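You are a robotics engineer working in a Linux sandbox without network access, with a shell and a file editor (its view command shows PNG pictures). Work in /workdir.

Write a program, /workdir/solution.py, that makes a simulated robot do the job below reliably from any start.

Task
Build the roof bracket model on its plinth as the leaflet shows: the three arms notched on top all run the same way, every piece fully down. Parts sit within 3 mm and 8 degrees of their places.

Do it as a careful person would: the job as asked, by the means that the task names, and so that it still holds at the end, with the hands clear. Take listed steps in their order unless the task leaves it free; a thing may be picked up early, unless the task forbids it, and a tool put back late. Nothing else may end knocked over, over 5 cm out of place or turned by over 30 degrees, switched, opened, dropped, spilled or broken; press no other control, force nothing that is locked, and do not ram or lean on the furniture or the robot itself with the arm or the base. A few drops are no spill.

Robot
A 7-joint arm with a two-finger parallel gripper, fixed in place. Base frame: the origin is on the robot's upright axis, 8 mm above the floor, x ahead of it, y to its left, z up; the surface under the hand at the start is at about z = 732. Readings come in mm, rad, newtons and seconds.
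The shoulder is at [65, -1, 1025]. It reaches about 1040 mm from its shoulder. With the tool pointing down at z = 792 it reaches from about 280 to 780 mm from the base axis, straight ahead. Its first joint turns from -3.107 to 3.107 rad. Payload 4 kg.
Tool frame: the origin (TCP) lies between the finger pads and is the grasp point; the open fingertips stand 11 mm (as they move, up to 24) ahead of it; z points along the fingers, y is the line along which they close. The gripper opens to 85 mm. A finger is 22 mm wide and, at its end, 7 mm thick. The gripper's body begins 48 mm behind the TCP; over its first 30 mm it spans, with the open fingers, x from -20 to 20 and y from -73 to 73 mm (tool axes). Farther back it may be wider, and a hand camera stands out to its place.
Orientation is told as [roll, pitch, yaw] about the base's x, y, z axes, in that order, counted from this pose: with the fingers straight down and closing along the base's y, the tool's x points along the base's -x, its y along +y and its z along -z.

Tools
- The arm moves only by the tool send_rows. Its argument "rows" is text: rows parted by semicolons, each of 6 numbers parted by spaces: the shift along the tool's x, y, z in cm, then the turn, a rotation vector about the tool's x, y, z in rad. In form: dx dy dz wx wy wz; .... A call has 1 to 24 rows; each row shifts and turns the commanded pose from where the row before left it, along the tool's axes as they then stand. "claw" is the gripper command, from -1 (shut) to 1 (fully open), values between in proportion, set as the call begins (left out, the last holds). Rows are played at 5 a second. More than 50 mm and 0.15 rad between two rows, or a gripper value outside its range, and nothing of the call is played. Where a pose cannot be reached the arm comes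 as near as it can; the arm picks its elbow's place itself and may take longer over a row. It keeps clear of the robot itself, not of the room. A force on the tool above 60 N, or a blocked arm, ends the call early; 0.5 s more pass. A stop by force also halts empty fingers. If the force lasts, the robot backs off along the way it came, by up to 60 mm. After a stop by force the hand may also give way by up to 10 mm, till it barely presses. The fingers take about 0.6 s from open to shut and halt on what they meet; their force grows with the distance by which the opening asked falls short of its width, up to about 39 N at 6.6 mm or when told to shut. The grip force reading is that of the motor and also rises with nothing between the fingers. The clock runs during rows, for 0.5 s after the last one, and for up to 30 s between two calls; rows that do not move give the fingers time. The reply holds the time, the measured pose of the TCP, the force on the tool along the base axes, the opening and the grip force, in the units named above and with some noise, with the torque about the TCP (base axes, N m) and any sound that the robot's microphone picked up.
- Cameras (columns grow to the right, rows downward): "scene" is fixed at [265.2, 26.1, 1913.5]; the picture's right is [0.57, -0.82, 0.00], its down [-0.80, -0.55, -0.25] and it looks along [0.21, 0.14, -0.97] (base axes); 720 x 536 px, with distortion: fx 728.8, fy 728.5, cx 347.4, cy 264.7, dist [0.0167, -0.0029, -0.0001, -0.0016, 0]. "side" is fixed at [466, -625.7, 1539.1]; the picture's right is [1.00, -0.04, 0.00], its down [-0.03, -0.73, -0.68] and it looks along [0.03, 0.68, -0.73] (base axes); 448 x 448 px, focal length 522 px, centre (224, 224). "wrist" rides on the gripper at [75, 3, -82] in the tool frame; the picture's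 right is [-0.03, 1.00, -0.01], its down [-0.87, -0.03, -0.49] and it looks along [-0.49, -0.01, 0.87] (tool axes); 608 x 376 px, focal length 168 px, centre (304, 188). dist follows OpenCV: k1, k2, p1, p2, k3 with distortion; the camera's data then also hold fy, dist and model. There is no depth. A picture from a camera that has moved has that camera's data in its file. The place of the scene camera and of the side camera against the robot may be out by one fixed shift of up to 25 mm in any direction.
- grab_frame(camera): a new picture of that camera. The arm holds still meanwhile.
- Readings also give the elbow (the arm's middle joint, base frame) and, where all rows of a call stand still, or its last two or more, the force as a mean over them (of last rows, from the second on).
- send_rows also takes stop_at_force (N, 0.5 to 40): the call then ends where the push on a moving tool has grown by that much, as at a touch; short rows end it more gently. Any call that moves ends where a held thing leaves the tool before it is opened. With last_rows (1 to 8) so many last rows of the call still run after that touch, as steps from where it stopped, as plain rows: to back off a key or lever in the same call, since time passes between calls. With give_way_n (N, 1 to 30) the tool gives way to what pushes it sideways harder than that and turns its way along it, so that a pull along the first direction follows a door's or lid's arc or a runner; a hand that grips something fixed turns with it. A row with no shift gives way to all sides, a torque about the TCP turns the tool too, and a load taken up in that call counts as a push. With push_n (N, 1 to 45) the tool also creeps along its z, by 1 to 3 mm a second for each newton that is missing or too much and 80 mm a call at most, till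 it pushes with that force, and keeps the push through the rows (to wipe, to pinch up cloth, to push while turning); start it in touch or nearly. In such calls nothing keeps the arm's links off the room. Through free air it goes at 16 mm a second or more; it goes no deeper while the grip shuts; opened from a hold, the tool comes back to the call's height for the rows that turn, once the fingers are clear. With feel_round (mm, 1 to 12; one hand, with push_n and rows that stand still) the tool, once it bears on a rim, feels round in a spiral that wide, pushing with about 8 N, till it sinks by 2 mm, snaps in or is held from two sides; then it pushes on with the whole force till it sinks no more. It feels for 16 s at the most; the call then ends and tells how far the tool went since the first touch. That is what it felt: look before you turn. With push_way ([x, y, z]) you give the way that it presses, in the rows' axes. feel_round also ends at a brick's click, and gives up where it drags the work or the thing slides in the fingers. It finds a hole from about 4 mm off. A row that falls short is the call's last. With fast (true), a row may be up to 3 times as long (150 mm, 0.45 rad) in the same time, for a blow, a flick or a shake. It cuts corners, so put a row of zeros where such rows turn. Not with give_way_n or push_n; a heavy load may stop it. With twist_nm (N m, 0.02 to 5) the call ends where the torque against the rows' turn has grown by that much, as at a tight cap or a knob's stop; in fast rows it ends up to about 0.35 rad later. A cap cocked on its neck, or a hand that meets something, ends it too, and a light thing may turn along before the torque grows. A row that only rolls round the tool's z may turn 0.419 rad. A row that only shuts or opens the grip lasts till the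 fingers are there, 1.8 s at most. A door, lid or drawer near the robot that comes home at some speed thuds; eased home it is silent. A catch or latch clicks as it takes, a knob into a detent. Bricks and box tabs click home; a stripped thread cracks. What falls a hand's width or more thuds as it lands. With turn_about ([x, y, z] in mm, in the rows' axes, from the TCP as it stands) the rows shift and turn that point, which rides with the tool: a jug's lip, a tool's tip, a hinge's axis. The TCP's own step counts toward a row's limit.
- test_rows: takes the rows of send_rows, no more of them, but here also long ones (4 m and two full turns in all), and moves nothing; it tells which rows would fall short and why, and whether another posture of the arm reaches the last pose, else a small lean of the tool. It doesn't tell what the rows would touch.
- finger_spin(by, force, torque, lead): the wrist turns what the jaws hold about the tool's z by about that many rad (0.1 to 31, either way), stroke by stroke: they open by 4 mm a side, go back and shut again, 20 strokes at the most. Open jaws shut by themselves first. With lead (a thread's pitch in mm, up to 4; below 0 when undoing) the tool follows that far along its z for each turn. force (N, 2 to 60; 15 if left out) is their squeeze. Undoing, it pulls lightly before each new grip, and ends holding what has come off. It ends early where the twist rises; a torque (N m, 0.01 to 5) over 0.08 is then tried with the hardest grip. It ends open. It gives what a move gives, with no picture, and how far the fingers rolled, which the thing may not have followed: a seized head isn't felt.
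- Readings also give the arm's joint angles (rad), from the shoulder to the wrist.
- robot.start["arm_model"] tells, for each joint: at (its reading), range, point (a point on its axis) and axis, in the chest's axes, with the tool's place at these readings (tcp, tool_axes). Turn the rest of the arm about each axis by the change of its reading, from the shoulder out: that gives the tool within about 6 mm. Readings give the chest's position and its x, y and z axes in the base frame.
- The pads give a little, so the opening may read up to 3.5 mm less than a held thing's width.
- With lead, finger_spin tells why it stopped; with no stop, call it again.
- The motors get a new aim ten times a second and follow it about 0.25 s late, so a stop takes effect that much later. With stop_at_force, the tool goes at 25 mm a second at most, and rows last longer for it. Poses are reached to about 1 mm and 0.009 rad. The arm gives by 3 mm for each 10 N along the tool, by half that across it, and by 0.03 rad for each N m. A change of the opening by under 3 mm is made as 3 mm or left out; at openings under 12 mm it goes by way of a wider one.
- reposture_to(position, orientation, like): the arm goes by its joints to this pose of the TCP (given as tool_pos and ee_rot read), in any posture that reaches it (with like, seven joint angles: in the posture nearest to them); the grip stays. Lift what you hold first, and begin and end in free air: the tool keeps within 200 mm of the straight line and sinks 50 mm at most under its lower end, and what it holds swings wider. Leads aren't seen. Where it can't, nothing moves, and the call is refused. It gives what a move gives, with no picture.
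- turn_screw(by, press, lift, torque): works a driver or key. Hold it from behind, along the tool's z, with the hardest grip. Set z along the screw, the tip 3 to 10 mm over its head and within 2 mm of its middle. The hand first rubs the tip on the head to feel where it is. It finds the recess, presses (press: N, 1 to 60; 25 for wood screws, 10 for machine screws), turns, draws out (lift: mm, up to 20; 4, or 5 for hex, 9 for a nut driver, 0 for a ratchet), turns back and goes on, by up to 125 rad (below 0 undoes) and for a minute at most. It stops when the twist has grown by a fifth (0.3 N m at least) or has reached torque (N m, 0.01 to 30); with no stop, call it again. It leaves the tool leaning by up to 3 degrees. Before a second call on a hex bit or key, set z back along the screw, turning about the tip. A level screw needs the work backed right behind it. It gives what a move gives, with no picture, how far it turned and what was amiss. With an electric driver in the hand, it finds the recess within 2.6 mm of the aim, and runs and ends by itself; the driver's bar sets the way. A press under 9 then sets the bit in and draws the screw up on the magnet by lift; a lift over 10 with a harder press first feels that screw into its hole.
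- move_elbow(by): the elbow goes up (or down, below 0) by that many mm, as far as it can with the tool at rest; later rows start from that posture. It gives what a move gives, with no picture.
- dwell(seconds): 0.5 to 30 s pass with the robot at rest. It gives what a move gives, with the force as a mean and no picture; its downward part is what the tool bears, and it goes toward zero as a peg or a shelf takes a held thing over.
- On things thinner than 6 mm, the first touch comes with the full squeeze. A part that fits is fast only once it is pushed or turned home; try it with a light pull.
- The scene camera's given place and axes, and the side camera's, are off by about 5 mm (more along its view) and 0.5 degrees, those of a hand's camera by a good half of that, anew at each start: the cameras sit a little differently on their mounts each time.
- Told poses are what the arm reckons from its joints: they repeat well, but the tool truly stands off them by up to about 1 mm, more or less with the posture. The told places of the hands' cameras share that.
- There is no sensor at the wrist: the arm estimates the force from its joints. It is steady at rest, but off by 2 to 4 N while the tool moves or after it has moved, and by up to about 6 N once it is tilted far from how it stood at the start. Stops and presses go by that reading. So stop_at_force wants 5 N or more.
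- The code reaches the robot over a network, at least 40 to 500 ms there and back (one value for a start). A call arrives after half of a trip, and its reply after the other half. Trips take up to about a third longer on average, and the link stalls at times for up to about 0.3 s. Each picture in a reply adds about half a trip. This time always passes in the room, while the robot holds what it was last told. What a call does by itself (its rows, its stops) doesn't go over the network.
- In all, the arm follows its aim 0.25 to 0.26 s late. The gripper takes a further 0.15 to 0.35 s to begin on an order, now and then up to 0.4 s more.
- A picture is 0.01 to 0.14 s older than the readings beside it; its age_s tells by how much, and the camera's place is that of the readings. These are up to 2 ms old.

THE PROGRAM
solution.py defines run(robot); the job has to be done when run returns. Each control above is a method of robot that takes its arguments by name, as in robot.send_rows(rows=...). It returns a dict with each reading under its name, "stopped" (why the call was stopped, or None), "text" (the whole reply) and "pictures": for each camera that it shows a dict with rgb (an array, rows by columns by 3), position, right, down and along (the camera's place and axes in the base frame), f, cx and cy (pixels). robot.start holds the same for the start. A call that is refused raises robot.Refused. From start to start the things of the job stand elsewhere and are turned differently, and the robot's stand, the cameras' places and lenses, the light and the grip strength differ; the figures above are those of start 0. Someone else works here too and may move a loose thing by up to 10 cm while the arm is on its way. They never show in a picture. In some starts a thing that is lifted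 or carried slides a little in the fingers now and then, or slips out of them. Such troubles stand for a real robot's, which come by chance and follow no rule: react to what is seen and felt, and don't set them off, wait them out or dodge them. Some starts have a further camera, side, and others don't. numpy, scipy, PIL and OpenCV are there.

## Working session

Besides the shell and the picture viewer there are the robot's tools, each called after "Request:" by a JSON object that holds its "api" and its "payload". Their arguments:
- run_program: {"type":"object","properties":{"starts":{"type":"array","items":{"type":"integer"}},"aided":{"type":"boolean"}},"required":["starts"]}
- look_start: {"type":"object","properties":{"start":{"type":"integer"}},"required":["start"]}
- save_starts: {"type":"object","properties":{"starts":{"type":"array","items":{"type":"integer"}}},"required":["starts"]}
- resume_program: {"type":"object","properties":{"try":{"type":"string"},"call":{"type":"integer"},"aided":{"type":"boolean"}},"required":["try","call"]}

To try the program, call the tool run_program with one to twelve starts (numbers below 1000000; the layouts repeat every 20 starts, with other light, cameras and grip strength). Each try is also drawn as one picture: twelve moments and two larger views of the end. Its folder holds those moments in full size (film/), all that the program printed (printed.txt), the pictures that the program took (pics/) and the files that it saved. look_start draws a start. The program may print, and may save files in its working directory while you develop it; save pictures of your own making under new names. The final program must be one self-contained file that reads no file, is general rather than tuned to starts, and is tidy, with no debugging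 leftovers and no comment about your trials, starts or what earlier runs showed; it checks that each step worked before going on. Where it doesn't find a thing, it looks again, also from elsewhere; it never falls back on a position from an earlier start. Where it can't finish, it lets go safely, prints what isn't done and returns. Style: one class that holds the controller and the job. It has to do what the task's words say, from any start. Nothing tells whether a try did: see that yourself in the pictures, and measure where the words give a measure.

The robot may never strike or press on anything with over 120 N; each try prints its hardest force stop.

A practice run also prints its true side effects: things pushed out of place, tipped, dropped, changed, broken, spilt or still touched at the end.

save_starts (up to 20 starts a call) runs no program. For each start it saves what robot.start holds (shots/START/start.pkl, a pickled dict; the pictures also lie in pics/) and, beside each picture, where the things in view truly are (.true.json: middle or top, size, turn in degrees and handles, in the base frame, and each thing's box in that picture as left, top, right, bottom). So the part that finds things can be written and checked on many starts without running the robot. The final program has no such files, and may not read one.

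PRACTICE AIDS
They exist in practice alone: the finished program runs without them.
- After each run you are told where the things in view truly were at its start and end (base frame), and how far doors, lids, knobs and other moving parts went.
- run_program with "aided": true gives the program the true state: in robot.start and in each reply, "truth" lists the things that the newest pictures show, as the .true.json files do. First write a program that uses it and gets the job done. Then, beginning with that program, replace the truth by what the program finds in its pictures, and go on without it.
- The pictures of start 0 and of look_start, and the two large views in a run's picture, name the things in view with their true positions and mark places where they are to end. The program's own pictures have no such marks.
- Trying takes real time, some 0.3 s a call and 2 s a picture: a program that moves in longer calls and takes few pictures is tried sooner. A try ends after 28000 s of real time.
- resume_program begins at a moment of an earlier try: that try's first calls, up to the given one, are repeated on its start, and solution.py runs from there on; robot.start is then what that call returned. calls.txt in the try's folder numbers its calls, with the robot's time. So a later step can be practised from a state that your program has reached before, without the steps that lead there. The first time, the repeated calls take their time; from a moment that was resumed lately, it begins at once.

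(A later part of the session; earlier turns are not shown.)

Request:
{"api": "run_program", "payload": {"starts": [1,2,4], "aided": true}}

```text
start 1: the program ran to its end; ended at 966 s after 518 calls; force stops 0; side effects: none; picture: runs/016_start1/film.png
truly, at the start (base frame, mm): stone plinth middle [579.0, -137.0, 768.0], turned 104.0 degrees; model column middle [448.0, -195.0, 780.0], turned 158.0 degrees; large cap block middle [326.0, 244.0, 763.0], turned 68.0 degrees; lower short arm middle [489.0, 249.0, 765.0], turned -49.0 degrees; upper short arm middle [625.0, 83.0, 765.0], turned -125.0 degrees; small bearing block middle [443.0, -65.0, 758.0], turned -140.0 degrees; small bearing block middle [333.0, -280.0, 758.0], turned -118.0 degrees; small bearing block middle [470.0, 136.0, 758.0], turned 39.0 degrees; small bearing block middle [610.0, 208.0, 758.0], turned -12.0 degrees; lower long arm middle [387.0, -558.0, 765.0], turned 112.0 degrees; upper long arm middle [602.0, -258.0, 765.0], turned -180.0 degrees; small bearing block middle [599.0, -344.0, 758.0], turned 52.0 degrees; small bearing block middle [469.0, -347.0, 758.0], turned 155.0 degrees; small bearing block middle [573.0, -530.0, 758.0], turned -8.0 degrees; small bearing block middle [637.0, -386.0, 758.0], turned -5.0 degrees; lower roof beam middle [494.0, 400.0, 761.0], turned -165.0 degrees
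truly, at the end (base frame, mm): stone plinth middle [579.0, -137.0, 768.0], turned 104.0 degrees; model column middle [578.0, -137.0, 813.0], turned -168.0 degrees; large cap block middle [578.0, -137.0, 852.0], turned 14.0 degrees; lower short arm middle [577.0, -136.0, 874.0], turned 14.0 degrees; upper short arm middle [577.0, -136.0, 874.0], turned 104.0 degrees; small bearing block middle [624.0, -124.0, 896.0], turned -166.0 degrees; small bearing block middle [657.0, -116.0, 938.0], turned 14.0 degrees; small bearing block middle [499.0, -156.0, 938.0], turned 14.0 degrees; small bearing block middle [598.0, -215.0, 938.0], turned -76.0 degrees; lower long arm middle [578.0, -136.0, 916.0], turned -166.0 degrees; upper long arm middle [578.0, -136.0, 916.0], turned 104.0 degrees; small bearing block middle [589.0, -183.0, 896.0], turned -76.0 degrees; small bearing block middle [530.0, -148.0, 896.0], turned 15.0 degrees; small bearing block middle [558.0, -57.0, 938.0], turned -76.0 degrees; small bearing block middle [566.0, -88.0, 896.0], turned -76.0 degrees; lower roof beam middle [578.0, -136.0, 954.0], turned -166.0 degrees
Setback: the block slipped out of the fingers.
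Setback: the block slipped out of the fingers.
Missing: []

start 2: the program ran to its end; ended at 1078 s after 710 calls; force stops 0; side effects: none; picture: runs/016_start2/film.png
truly, at the start (base frame, mm): stone plinth middle [474.0, 36.0, 757.0], turned 118.0 degrees; model column middle [373.0, 340.0, 769.0], turned -98.0 degrees; large cap block middle [706.0, 97.0, 752.0], turned -49.0 degrees; lower short arm middle [620.0, 273.0, 753.0], turned -165.0 degrees; upper short arm middle [530.0, -448.0, 753.0], turned 95.0 degrees; small bearing block middle [286.0, 353.0, 747.0], turned -104.0 degrees; small bearing block middle [328.0, 255.0, 747.0], turned -177.0 degrees; small bearing block middle [514.0, 459.0, 747.0], turned 32.0 degrees; small bearing block middle [637.0, 426.0, 747.0], turned 167.0 degrees; lower long arm middle [453.0, 530.0, 753.0], turned -169.0 degrees; upper long arm middle [491.0, 299.0, 753.0], turned 15.0 degrees; small bearing block middle [706.0, -385.0, 747.0], turned 146.0 degrees; small bearing block middle [485.0, -120.0, 747.0], turned -115.0 degrees; small bearing block middle [701.0, -23.0, 747.0], turned 150.0 degrees; small bearing block middle [754.0, -432.0, 747.0], turned 153.0 degrees; lower roof beam middle [598.0, -362.0, 750.0], turned -96.0 degrees
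truly, at the end (base frame, mm): stone plinth middle [474.0, 36.0, 757.0], turned 118.0 degrees; model column middle [474.0, 35.0, 802.0], turned -152.0 degrees; large cap block middle [474.0, 36.0, 842.0], turned -62.0 degrees; lower short arm middle [474.0, 36.0, 865.0], turned -152.0 degrees; upper short arm middle [474.0, 36.0, 865.0], turned 118.0 degrees; small bearing block middle [450.0, 81.0, 887.0], turned 117.0 degrees; small bearing block middle [497.0, -8.0, 887.0], turned 117.0 degrees; small bearing block middle [400.0, -2.0, 930.0], turned 27.0 degrees; small bearing block middle [547.0, 75.0, 930.0], turned -153.0 degrees; lower long arm middle [474.0, 37.0, 907.0], turned -152.0 degrees; upper long arm middle [473.0, 37.0, 907.0], turned -62.0 degrees; small bearing block middle [511.0, -37.0, 930.0], turned 118.0 degrees; small bearing block middle [518.0, 60.0, 887.0], turned 28.0 degrees; small bearing block middle [430.0, 13.0, 887.0], turned -152.0 degrees; small bearing block middle [434.0, 111.0, 930.0], turned 118.0 degrees; lower roof beam middle [473.0, 36.0, 946.0], turned 28.0 degrees
Setback: the upper short does not go down.
Setback: the upper short does not go down.
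Setback: the upper short does not go down.
Missing: []

start 4: the program ran to its end; ended at 810 s after 489 calls; force stops 0; side effects: none; picture: runs/016_start4/film.png
truly, at the start (base frame, mm): stone plinth middle [419.0, 259.0, 758.0], turned -61.0 degrees; model column middle [200.0, 459.0, 769.0], turned 125.0 degrees; large cap block middle [191.0, 625.0, 754.0], turned 98.0 degrees; lower short arm middle [262.0, 302.0, 755.0], turned 37.0 degrees; upper short arm middle [311.0, 139.0, 755.0], turned 94.0 degrees; small bearing block middle [89.0, 413.0, 749.0], turned 126.0 degrees; small bearing block middle [356.0, 540.0, 749.0], turned -61.0 degrees; small bearing block middle [150.0, 325.0, 749.0], turned -86.0 degrees; small bearing block middle [460.0, 3.0, 749.0], turned 127.0 degrees; lower long arm middle [504.0, 102.0, 755.0], turned 151.0 degrees; upper long arm middle [630.0, -300.0, 755.0], turned -59.0 degrees; small bearing block middle [627.0, 174.0, 749.0], turned 121.0 degrees; small bearing block middle [652.0, 34.0, 749.0], turned 116.0 degrees; small bearing block middle [566.0, 194.0, 749.0], turned 174.0 degrees; small bearing block middle [704.0, -41.0, 749.0], turned -66.0 degrees; lower roof beam middle [317.0, 456.0, 752.0], turned -56.0 degrees
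truly, at the end (base frame, mm): stone plinth middle [419.0, 259.0, 758.0], turned -61.0 degrees; model column middle [419.0, 259.0, 800.0], turned 120.0 degrees; large cap block middle [420.0, 259.0, 836.0], turned -61.0 degrees; lower short arm middle [420.0, 259.0, 856.0], turned 29.0 degrees; upper short arm middle [420.0, 259.0, 856.0], turned 119.0 degrees; small bearing block middle [383.0, 326.0, 916.0], turned 119.0 degrees; small bearing block middle [486.0, 296.0, 916.0], turned -151.0 degrees; small bearing block middle [443.0, 219.0, 877.0], turned -61.0 degrees; small bearing block middle [398.0, 299.0, 877.0], turned -61.0 degrees; lower long arm middle [420.0, 259.0, 895.0], turned -151.0 degrees; upper long arm middle [420.0, 260.0, 895.0], turned 119.0 degrees; small bearing block middle [380.0, 237.0, 877.0], turned -151.0 degrees; small bearing block middle [354.0, 222.0, 916.0], turned -151.0 degrees; small bearing block middle [460.0, 281.0, 877.0], turned -151.0 degrees; small bearing block middle [456.0, 193.0, 916.0], turned -61.0 degrees; lower roof beam middle [420.0, 259.0, 931.0], turned -151.0 degrees
Setback: the cap sits askew in the fingers.
Missing: []
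```

```bash
cd /workdir && ls && wc -l p1.py p2.py hooks.py dev.py && cat mk.sh
```

```text
__pycache__
calls.py
dev.py
e1.py
e2.py
e3.py
ed.py
geo1.py
geo2.py
geo3.py
hooks.py
lab.py
m.py
mk.sh
mont.py
ov.py
p1.py
p2.py
pics
replay.py
runs
shots
show.py
show2.py
show3.py
solution.py
start0
t1.py
t2.py
v
vis0.py
xlib.py
  464 p1.py
 1108 p2.py
   43 hooks.py
   87 dev.py
 1702 total
#!/bin/sh
# builds solution.py; "final" leaves out the harness
cd /workdir
if [ "$1" = final ]; then cat p1.py p2.py > solution.py; else
{ cat p1.py p2.py; echo; echo "HOOKS = r'''"; cat hooks.py $1; echo "'''"; cat dev.py; } > solution.py; fi
python3 -m py_compile solution.py
```

```bash
cd /workdir && cat p1.py
```

```text
"""Builds the roof bracket model on its plinth.

The hand camera finds every piece by fitting a model of its shape to the edges in
the pictures. Each piece is measured on the table, in the fingers and against
what it is to rest on, is lowered by touch, and is checked before the next one.
Lengths are in mm, angles in rad; a pose is a 4 x 4 matrix in the base frame.
"""
from functools import lru_cache
from itertools import product
from types import SimpleNamespace as Record

import cv2
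import numpy as np
from numpy.linalg import inv, norm
from scipy.spatial import ConvexHull
from scipy.spatial.transform import Rotation

PI = np.pi
UP = np.array([0.0, 0.0, 1.0])
TABLE_GUESS = 735.0
FULL_OPEN = 85.0

# The kit at scale 1. A piece's origin is the middle of its underside; x runs along
# an arm and along a block's slot.
RED, GREEN, BLUE, ORANGE, STONE, TABLE = range(6)
COLOUR = {"plinth": STONE, "column": RED, "cap": ORANGE, "block": ORANGE,
          "lower short": BLUE, "upper short": BLUE, "lower long": GREEN,
          "upper long": GREEN, "lower beam": RED, "upper beam": RED}
HALF_LENGTH = {"short": 62.0, "long": 94.0, "beam": 124.0}
PEG_AT = {"short": 48.0, "long": 80.0}
SEAT = {"plinth": 32.0, "column": 55.0, "cap": 20.0, "block": 13.0,
        "short": 28.0, "long": 28.0}
SINK = {"column": 10.0, "cap": 10.0, "block": 7.0, "short": 12.0, "long": 9.0, "beam": 9.0}

# The leaflet's sheet, its lean, and its drawings as shares of its width and height.
SHEET = np.array([420.0, 297.0])
SHEET_LEAN = 0.58
DRAWINGS = [(u, v) for u in (.12, .31, .5, .69, .88) for v in (.44, .72)] + [
    (.12, .15), (.405, .15), (.79, .15)]
BLANKS = [(u, v) for u in (.215, .405, .595, .785) for v in (.4, .68)] + [
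    (u, v) for u in (.26, .55, .65, .93) for v in (.08, .18)]


# ---------------------------------------------------------------- poses

def pose(shift=(0, 0, 0), turn=(0, 0, 0)):
    matrix = np.eye(4)
    matrix[:3, :3] = cv2.Rodrigues(np.array(turn, float))[0]
    matrix[:3, 3] = shift
    return matrix


def spin(angle):
    return pose(turn=(0, 0, angle))


def apply(matrix, points):
    return np.asarray(points) @ matrix[:3, :3].T + matrix[:3, 3]


def offset(start, end):
    """The shift and the turn, along the base axes, from one pose to another."""
    turn = Rotation.from_matrix(end[:3, :3] @ start[:3, :3].T).as_rotvec()
    return np.r_[end[:3, 3] - start[:3, 3], turn]


def moved(matrix, shift=(0, 0, 0), turn=(0, 0, 0)):
    """The pose shifted along the base axes and turned about its own origin."""
    result = pose(turn=turn) @ matrix
    result[:3, 3] = matrix[:3, 3] + shift
    return result


def wrap(angle, period=2 * PI):
    return (angle + period / 2) % period - period / 2


def yaw_of(matrix):
    return np.arctan2(matrix[1, 0], matrix[0, 0])


def tilt_of(matrix):
    return np.arccos(np.clip(matrix[2, 2], -1, 1))


def heading(angle):
    return np.array([np.cos(angle), np.sin(angle), 0.0])


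def apart(a, b):
    """The level distance between two poses."""
    return norm(a[:2, 3] - b[:2, 3])


# ---------------------------------------------------------------- shapes

def family(kind):
    return kind.split()[-1]


def is_bar(kind):
    return family(kind) in HALF_LENGTH


def symmetry(kind):
    """The smallest turn about its upright axis that leaves a piece looking the same."""
    return PI if kind == "block" or is_bar(kind) else PI / 2


def box(xs, ys, zs):
    return np.array(list(product(xs, ys, zs)), float)


def squares(*levels):
    return np.vstack([box((-half, half), (-half, half), [z]) for half, z in levels])


def rings(*levels, sides=32, x=0):
    return np.array([radius * heading(2 * PI * i / sides) + (x, 0, z)
                     for radius, z in levels for i in range(sides)])


def solids_of(kind):
    """A piece as convex solids, each given by its corners."""
    if kind == "plinth":
        return [squares((70, 0), (70, 22.7)), rings((34.1, 22.7), (34.1, 31.8)),
                squares((6.9, 31.8), (6.9, 41))]
    if kind == "column":
        return [rings((22, 0), (22, 42), (21, 48), (19.5, 54.9)),
                squares((6.9, 54.9), (6.9, 64))]
    if kind == "cap":
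        return [squares((20, 0), (22.3, 6.5)), squares((22.3, 6.5), (27, 13), (27, 19.9))] + [
            box((10.7 * a, 26.8 * a), (10.7 * b, 26.8 * b), (19.9, 31.7))
            for a, b in product((-1, 1), repeat=2)]
    if kind == "block":
        return [squares((11.5, 0), (12.7, 4.5)), squares((12.7, 4.5), (16, 8.5), (16, 13))] + [
            box((-15.7, 15.7), (10.7 * a, 15.8 * a), (13, 21.5)) for a in (-1, 1)]
    half, sides, top = HALF_LENGTH[family(kind)], (-9.85, 9.85), 27.7
    curve = [(0, 17), (2.5, 10.5), (8, 4.8), (16, 1.7), (26, 0)]
    if family(kind) == "beam":
        curve = [(0, 10), (10, 0)]
    outline = [(10.9, 0), (10.9, top), (half, top)] + [(half - x, z) for x, z in curve]
    solids = [np.array([(a * x, y, z) for x, z in outline for y in sides]) for a in (-1, 1)]
    solids.append(box((-10.9, 10.9), sides, (0, 13.5) if "lower" in kind else (14.3, top)))
    if family(kind) in PEG_AT:
        solids += [rings((3, top), (3, 33.8), (1.7, 35), sides=12, x=a * PEG_AT[family(kind)])
                   for a in (-1, 1)]
    return solids


def faces_of(solid):
    return np.unique(ConvexHull(solid).equations.round(6), axis=0)


def edge_samples(solid):
    """Rows of point, step along the edge, and the normals of the two faces that meet there."""
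    hull, rows = ConvexHull(solid), []
    for face, corner in product(range(len(hull.simplices)), range(3)):
        other = hull.neighbors[face, corner]
        first, second = hull.equations[face, :3], hull.equations[other, :3]
        if other > face and first @ second < 0.9999:
            a, b = solid[np.delete(hull.simplices[face], corner)]
            count = max(1, round(norm(b - a) / 1.5))
            step = (b - a) / count
            rows += [(a + (i + 0.5) * step, step, first, second) for i in range(count)]
    return np.array(rows)


def box_skin(low, high, spacing):
    """Points that cover the surface of a box."""
    grid = box(*(np.linspace(a, b, int((b - a) / spacing) + 2) for a, b in zip(low, high)))
    return grid[(np.isclose(grid, low) | np.isclose(grid, high)).any(1)]


@lru_cache(maxsize=64)
def shape_of(kind, scale):
    """A piece's solids, bounds and edges, without the seams where its solids join."""
    solids = [solid * scale for solid in solids_of(kind)]
    faces = [faces_of(solid) for solid in solids]
    edges = []
    for own, solid in zip(faces, solids):
        rows = edge_samples(solid)
        out = rows[:, 2] + rows[:, 3]
        out /= norm(out, axis=1, keepdims=True)
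        side = np.cross(rows[:, 1] / norm(rows[:, 1], axis=1, keepdims=True), out)
        free = np.ones(len(rows), bool)
        for angle, other in product(np.linspace(-2, 2, 6), faces):
            if other is not own:
                probe = rows[:, 0] + 0.3 * (np.cos(angle) * out + np.sin(angle) * side)
                free &= (probe @ other[:, :3].T + other[:, 3]).max(1) > 0
        edges.append(np.concatenate([rows, out[:, None]], axis=1)[free])
    corners = np.vstack(solids)
    low, high = corners.min(0), corners.max(0)
    skin = np.vstack([box_skin(part.min(0), part.max(0), 7)
                      for part in (solids if kind == "plinth" else [corners])])
    return Record(solids=solids, faces=faces, edges=np.vstack(edges), corners=corners, skin=skin,
                  low=low, high=high, middle=(low + high) / 2, radius=norm(high - low) / 2)


def resting_turns(kind):
    """The ways in which a piece can lie on the table, upright first."""
    rolls = {"column": [PI / 2], "cap": [1.08, PI / 2, PI], "block": [1.08, PI / 2, PI],
             "short": [PI / 2], "long": [PI / 2], "beam": [PI / 2, PI]}[family(kind)]
    pitches = [1.08, PI / 2] if kind == "block" else []
    return [(0, 0, 0)] + [(a, 0, 0) for a in rolls] + [(0, a, 0) for a in pitches]


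def resting_pose(shape, turn, yaw, spot):
    """The pose of a piece that lies so turned with its middle over a spot of the table."""
    matrix = spin(yaw) @ pose(turn=turn)
    middle, lowest = apply(matrix, shape.middle), apply(matrix, shape.corners)[:, 2].min()
    return moved(matrix, spot - np.r_[middle[:2], lowest])


def tip_ahead(width):
    """How far the fingertips stand ahead of the TCP at an opening."""
    return np.sqrt(57.15 ** 2 - (width / 2 - 4.9) ** 2) - 32.4


def hand_boxes(width, margin=0.0):
    """The hand as (low, high) corners in the tool frame; all but the fingers get the margin."""
    tip, half = tip_ahead(width), width / 2
    fingers = [((-11, half, tip - 8), (11, half + 8.5, tip)),
               ((-11, half, tip - 40), (11, half + 15, tip - 8))]
    links = [((-20, half - 3, -78), (20, min(half + 38, 73), tip - 42))]
    body = [((-38, -66, -100), (38, 66, -50)), ((-42, -42, -350), (42, 42, -100)),
            ((-85, -52, -205), (0, 52, -150)), ((45, -27, -120), (104, 27, -68))]
    grow = np.array([[-margin], [margin]])
    side = np.concatenate([fingers, links + grow])
    return np.concatenate([side, np.sort(side * (1, -1, 1), axis=1), body + grow])


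@lru_cache(maxsize=32)
def hand_faces(width):
    """The parts of the hand that can hide things from its camera."""
    return [faces_of(box(*zip(low - 1, high + 1))) for low, high in hand_boxes(width)[:7]]


def box_distance(points, low, high):
    return norm(np.maximum(np.maximum(low - points, points - high), 0), axis=1).min(initial=99)


def sheet_points(shares):
    """Points of the leaflet, from the middle of its foot; x leads away from the reader."""
    across, up = ((np.array(shares) - (0.5, 0)) * SHEET).T
    return np.c_[up * np.sin(SHEET_LEAN), -across, up * np.cos(SHEET_LEAN)]


# ---------------------------------------------------------------- pictures

def project(view, points):
    local = apply(inv(view.camera), points)
    return view.focal * local[..., :2] / np.maximum(local[..., 2:], 5) + view.centre


def onto_level(view, pixels, height):
    """Where the rays of pixels meet a level plane."""
    flat = (np.asarray(pixels) - view.centre) / view.focal
    rays = flat @ view.camera[:3, :2].T + view.camera[:3, 2]
    eye = view.camera[:3, 3]
    return eye + rays * (height - eye[2]) / np.minimum(rays[..., 2:], -0.05)


def in_picture(view, pixels, border=3):
    return ((pixels > border) & (pixels < np.array(view.rgb.shape[1::-1]) - 1 - border)).all(-1)


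def sample(image, pixels, method=cv2.INTER_LINEAR):
    """The image's values at a two-dimensional array of pixels; zero outside."""
    return cv2.remap(image, np.clip(pixels, -9, 9999).astype(np.float32), None, method)


def shadowed(solids_faces, points, eye):
    """Which points one of the convex solids hides from the eye."""
    hidden = np.zeros(len(points), bool)
    for faces in solids_faces:
        near, far = points @ faces[:, :3].T + faces[:, 3], faces[:, :3] @ eye + faces[:, 3]
        cut = near / (near - far + 1e-12)
        enter = np.where(near > 0, np.where(far < 0, cut, 2), 0).max(1)
        leave = np.where((near <= 0) & (far > 0), cut, 1).min(1)
        hidden |= enter < leave
    return hidden


def fill(size, outlines):
    mask = np.zeros(size, np.uint8)
    for outline in outlines:
        corners = np.round(np.clip(outline, -5000, 5000) * 8).astype(np.int32)
        cv2.fillConvexPoly(mask, cv2.convexHull(corners), 1, shift=3)
    return mask


def silhouette(view, solids, where, grow=0):
    mask = fill(view.rgb.shape[:2], [project(view, apply(where, solid)) for solid in solids])
    return cv2.dilate(mask, np.ones((2 * grow + 1,) * 2, np.uint8)) > 0


def hand_mask(view):
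    rows, columns = view.rgb.shape[:2]
    grid = np.stack(np.meshgrid(np.arange(1.5, columns, 4), np.arange(1.5, rows, 4)), -1)
    flat = (grid.reshape(-1, 2) - view.centre) / view.focal
    mount = inv(view.tool) @ view.camera
    far = apply(mount, 300 * np.c_[flat, np.ones(len(flat))])
    mask = shadowed(hand_faces(round(view.width)), far, mount[:3, 3]).reshape(grid.shape[:2])
    return cv2.resize(mask.astype(np.float32), (columns, rows)) > 0.3


def colour_maps(view, table_colour):
    """How much each pixel has of each colour, judged against the table so that a cast drops out."""
    image = cv2.GaussianBlur(view.rgb.astype(np.float32), (0, 0), 0.8) / table_colour
    red, green, blue = np.moveaxis(image, 2, 0)
    bright = image.max(2)
    warm, yellow = red - (green + blue) / 2, 0.866 * (green - blue)
    hue, strength = np.degrees(np.arctan2(yellow, warm)), np.hypot(warm, yellow) / (bright + 0.05)

    def tint(first, last, pale, full):
        within = (hue - first) % 360 < last - first
        return within * np.clip((strength - pale) / (full - pale), 0, 1)

    return np.array([tint(-70, 22, 0.06, 0.24), tint(100, 195, 0.06, 0.2),
                     tint(195, 275, 0.18, 0.36), tint(22, 70, 0.14, 0.26),
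                     tint(185, 280, 0.02, 0.07) * (bright < 0.95),
                     (strength < 0.13) & (bright > 0.35)], np.float32)


def surrounded(mask, background, share):
    """Those patches of a mask that have such a share of background round them."""
    count, labels = cv2.connectedComponents(mask.astype(np.uint8))
    rim = cv2.dilate(labels.astype(np.float32), np.ones((9, 9)))[~mask].astype(int)
    enough = np.bincount(rim, background[~mask], count) > share * np.bincount(rim, minlength=count)
    return mask & enough[labels]


def match_outline(view, evidence, shape, guesses, reach):
    """Slides each guessed pose over the table to where it covers the most evidence."""
    cell, eye = max(1.0, shape.radius / 45), view.camera[:3, 3]
    middle = apply(guesses[0], shape.middle)
    half, slack = int(1.5 * shape.radius / cell), int(reach / cell)
    steps = np.arange(-half - slack, half + slack + 1) * cell
    level = middle + np.stack(np.meshgrid(steps, steps, [0]), -1)[:, :, 0]
    ground = sample(evidence, project(view, level))
    results = []
    for guess in guesses:
        rays = [apply(guess, solid) - eye for solid in shape.solids]
        flat = [eye + ray * (middle[2] - eye[2]) / ray[:, 2:] - middle for ray in rays]
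        template = fill((2 * half + 1,) * 2, [points[:, :2] / cell + half for points in flat])
        scores = cv2.matchTemplate(ground, template.astype(np.float32), cv2.TM_CCORR)
        _, score, _, spot = cv2.minMaxLoc(scores)
        shift = np.r_[(np.array(spot) - slack) * cell, 0]
        results.append(Record(pose=moved(guess, shift), fill=score / template.sum(),
                              cover=score * (cell / (eye[2] - middle[2])) ** 2))
    return results


def find_edges(view, shape, where, blockers, reach):
    """Pairs the visible edges of a piece with the picture's edges within reach (pixels).

    Gives the points, their misses in pixels, the slopes of those misses per mm of
    shift, a weight for each and how well the picture bears each out (0 to 1).
    """
    eye = view.camera[:3, 3]
    points, steps, first, second, out = shape.edges.transpose(1, 0, 2)
    sight = apply(inv(where), eye) - points
    facing = ((sight * first).sum(1) > 0).astype(int) + ((sight * second).sum(1) > 0)
    keep = np.flatnonzero((facing == 1) | ((facing == 2) & ((first * second).sum(1) < 0.6)))
    keep = keep[in_picture(view, project(view, apply(where, points[keep])), reach + 3)]
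    hand = (hand_faces(round(view.width)), view.tool)
    for faces, place in [(shape.faces, where), hand] + blockers:
        back = inv(place)
        lifted = apply(back @ where, points[keep] + 0.1 * out[keep])
        keep = keep[~shadowed(faces, lifted, apply(back, eye))]
    if len(keep) < 8:
        return None
    spots = apply(where, points[keep])
    pixels = project(view, spots)
    along = project(view, apply(where, points[keep] + steps[keep])) - pixels
    length = norm(along, axis=1) + 1e-9
    along /= length[:, None]
    across = along[:, ::-1] * (1, -1)

    taps = np.arange(-reach - 1, reach + 1.1, 0.5)
    lines = pixels[:, None] + taps[:, None] * across[:, None]
    profile = sum(sample(view.contrast, lines + side * along[:, None], cv2.INTER_CUBIC)
                  for side in (-0.8, 0, 0.8)) / 3
    change = norm(profile[:, 2:] - profile[:, :-2], axis=2)
    before, here, after, taps = change[:, :-2], change[:, 1:-1], change[:, 2:], taps[2:-2]
    peaks = here * ((here >= before) & (here > after))
    best = np.arange(len(keep)), (peaks * np.exp(-(taps / reach) ** 2)).argmax(1)
    fine = (before - after)[best] / np.minimum((before - 2 * here + after)[best], -1e-6)
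    miss = taps[best[1]] + 0.25 * np.clip(fine, -1, 1)
    clear = np.clip(peaks[best] / 6, 0, 1) ** 2

    local = apply(inv(view.camera), spots)
    slopes = np.c_[across, -(across * local[:, :2]).sum(1) / local[:, 2]]
    slopes = (slopes * view.focal / local[:, 2:]) @ view.camera[:3, :3].T
    share = np.minimum(length / 2, 1) * np.where(facing[keep] == 1, 1, 0.4)
    return Record(spots=spots, miss=miss, slopes=slopes, weight=share * clear, share=share,
                  support=clear * np.exp(-(miss / 0.9) ** 2))


def robust_step(slopes, miss, weight, spread, drift, reach):
    """A least-squares step that ignores outliers and holds drift to about spread."""
    slopes, step = slopes * spread, np.zeros(len(spread))
    for _ in range(6):
        trust = weight / (1 + ((miss - slopes @ step) / (0.35 * reach)) ** 2) ** 2
        step = np.linalg.solve((slopes.T * trust) @ slopes + np.eye(len(spread)),
                               (slopes.T * trust) @ miss - drift / spread)
    return step * spread


def fit_pose(sights, shape, guess, spread, reaches=(4, 3, 2, 1.5, 1.5), axes=np.eye(3)):
    """Refines a pose on (view, blockers) pairs.

    spread tells how far it may shift and turn along the given axes. The result holds
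    the share of the edges that the pictures bear out, and a score to compare guesses.
    """
    centre, frame = pose(shape.middle), np.kron(np.eye(2), axes)
    start = now = guess @ centre
    for reach in reaches:
        found = [find_edges(view, shape, now @ inv(centre), blockers, reach)
                 for view, blockers in sights]
        found = [edges for edges in found if edges]
        if not found:
            return Record(pose=guess, support=0.0, score=0.0, seen=0.0)
        edges = Record(**{name: np.concatenate([vars(each)[name] for each in found])
                          for name in vars(found[0])})
        slopes = np.c_[edges.slopes, np.cross(edges.spots - now[:3, 3], edges.slopes)]
        step = frame @ robust_step(slopes @ frame, edges.miss, edges.weight, np.array(spread),
                                   offset(start, now) @ frame, reach)
        now = moved(now, step[:3], step[3:])
    seen, borne = edges.share.sum(), edges.share @ edges.support
    return Record(pose=now @ inv(centre), support=borne / seen, score=borne - 0.4 * seen,
                  seen=seen)


def search_pose(sights, evidence, shape, guess, spread, axes=np.eye(3)):
    """Finds a piece that may be anywhere within spread of a guess, turned in any way.

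    Scattered poses climb towards the evidence of the views; their edges then decide.
    """
    random, spread = np.random.default_rng(0), np.array(spread, float)
    centre = guess @ pose(shape.middle)
    points = 0.96 * (random.choice(shape.edges[:, 0], 120) - shape.middle)

    def rate(states, blur):
        turns = Rotation.from_rotvec(states[:, 3:] @ axes.T).as_matrix() @ centre[:3, :3]
        clouds = points @ turns.transpose(0, 2, 1) + centre[:3, 3] + states[:, None, :3] @ axes.T
        return sum(sample(cv2.GaussianBlur(image, (0, 0), blur), project(view, clouds)).mean(1)
                   for (view, _), image in zip(sights, evidence))

    states = random.uniform(-1, 1, (12000, 6)) * spread
    states = states[np.argsort(-rate(states, 5))[:48]]
    stride = np.minimum(spread / 2, (12, 12, 12, 0.3, 0.3, 0.3))
    for size in 0.85 ** np.arange(16):
        trials = states + size * stride * random.normal(size=(40, *states.shape))
        trials[0] = states
        best = rate(trials.reshape(-1, 6), 0.7 + 3 * size).reshape(40, -1).argmax(0)
        states = trials[best, np.arange(len(states))]
    starts = [moved(centre, axes @ state[:3], axes @ state[3:]) @ pose(-shape.middle)
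              for state in states]
    fits = [fit_pose(sights, shape, start, stride, (4, 3, 2), axes) for start in starts]
    fits = [fit_pose(sights, shape, fit.pose, stride, axes=axes)
            for fit in sorted(fits, key=lambda fit: -fit.score)[:8]]
    return max(fits, key=lambda fit: fit.score)
```

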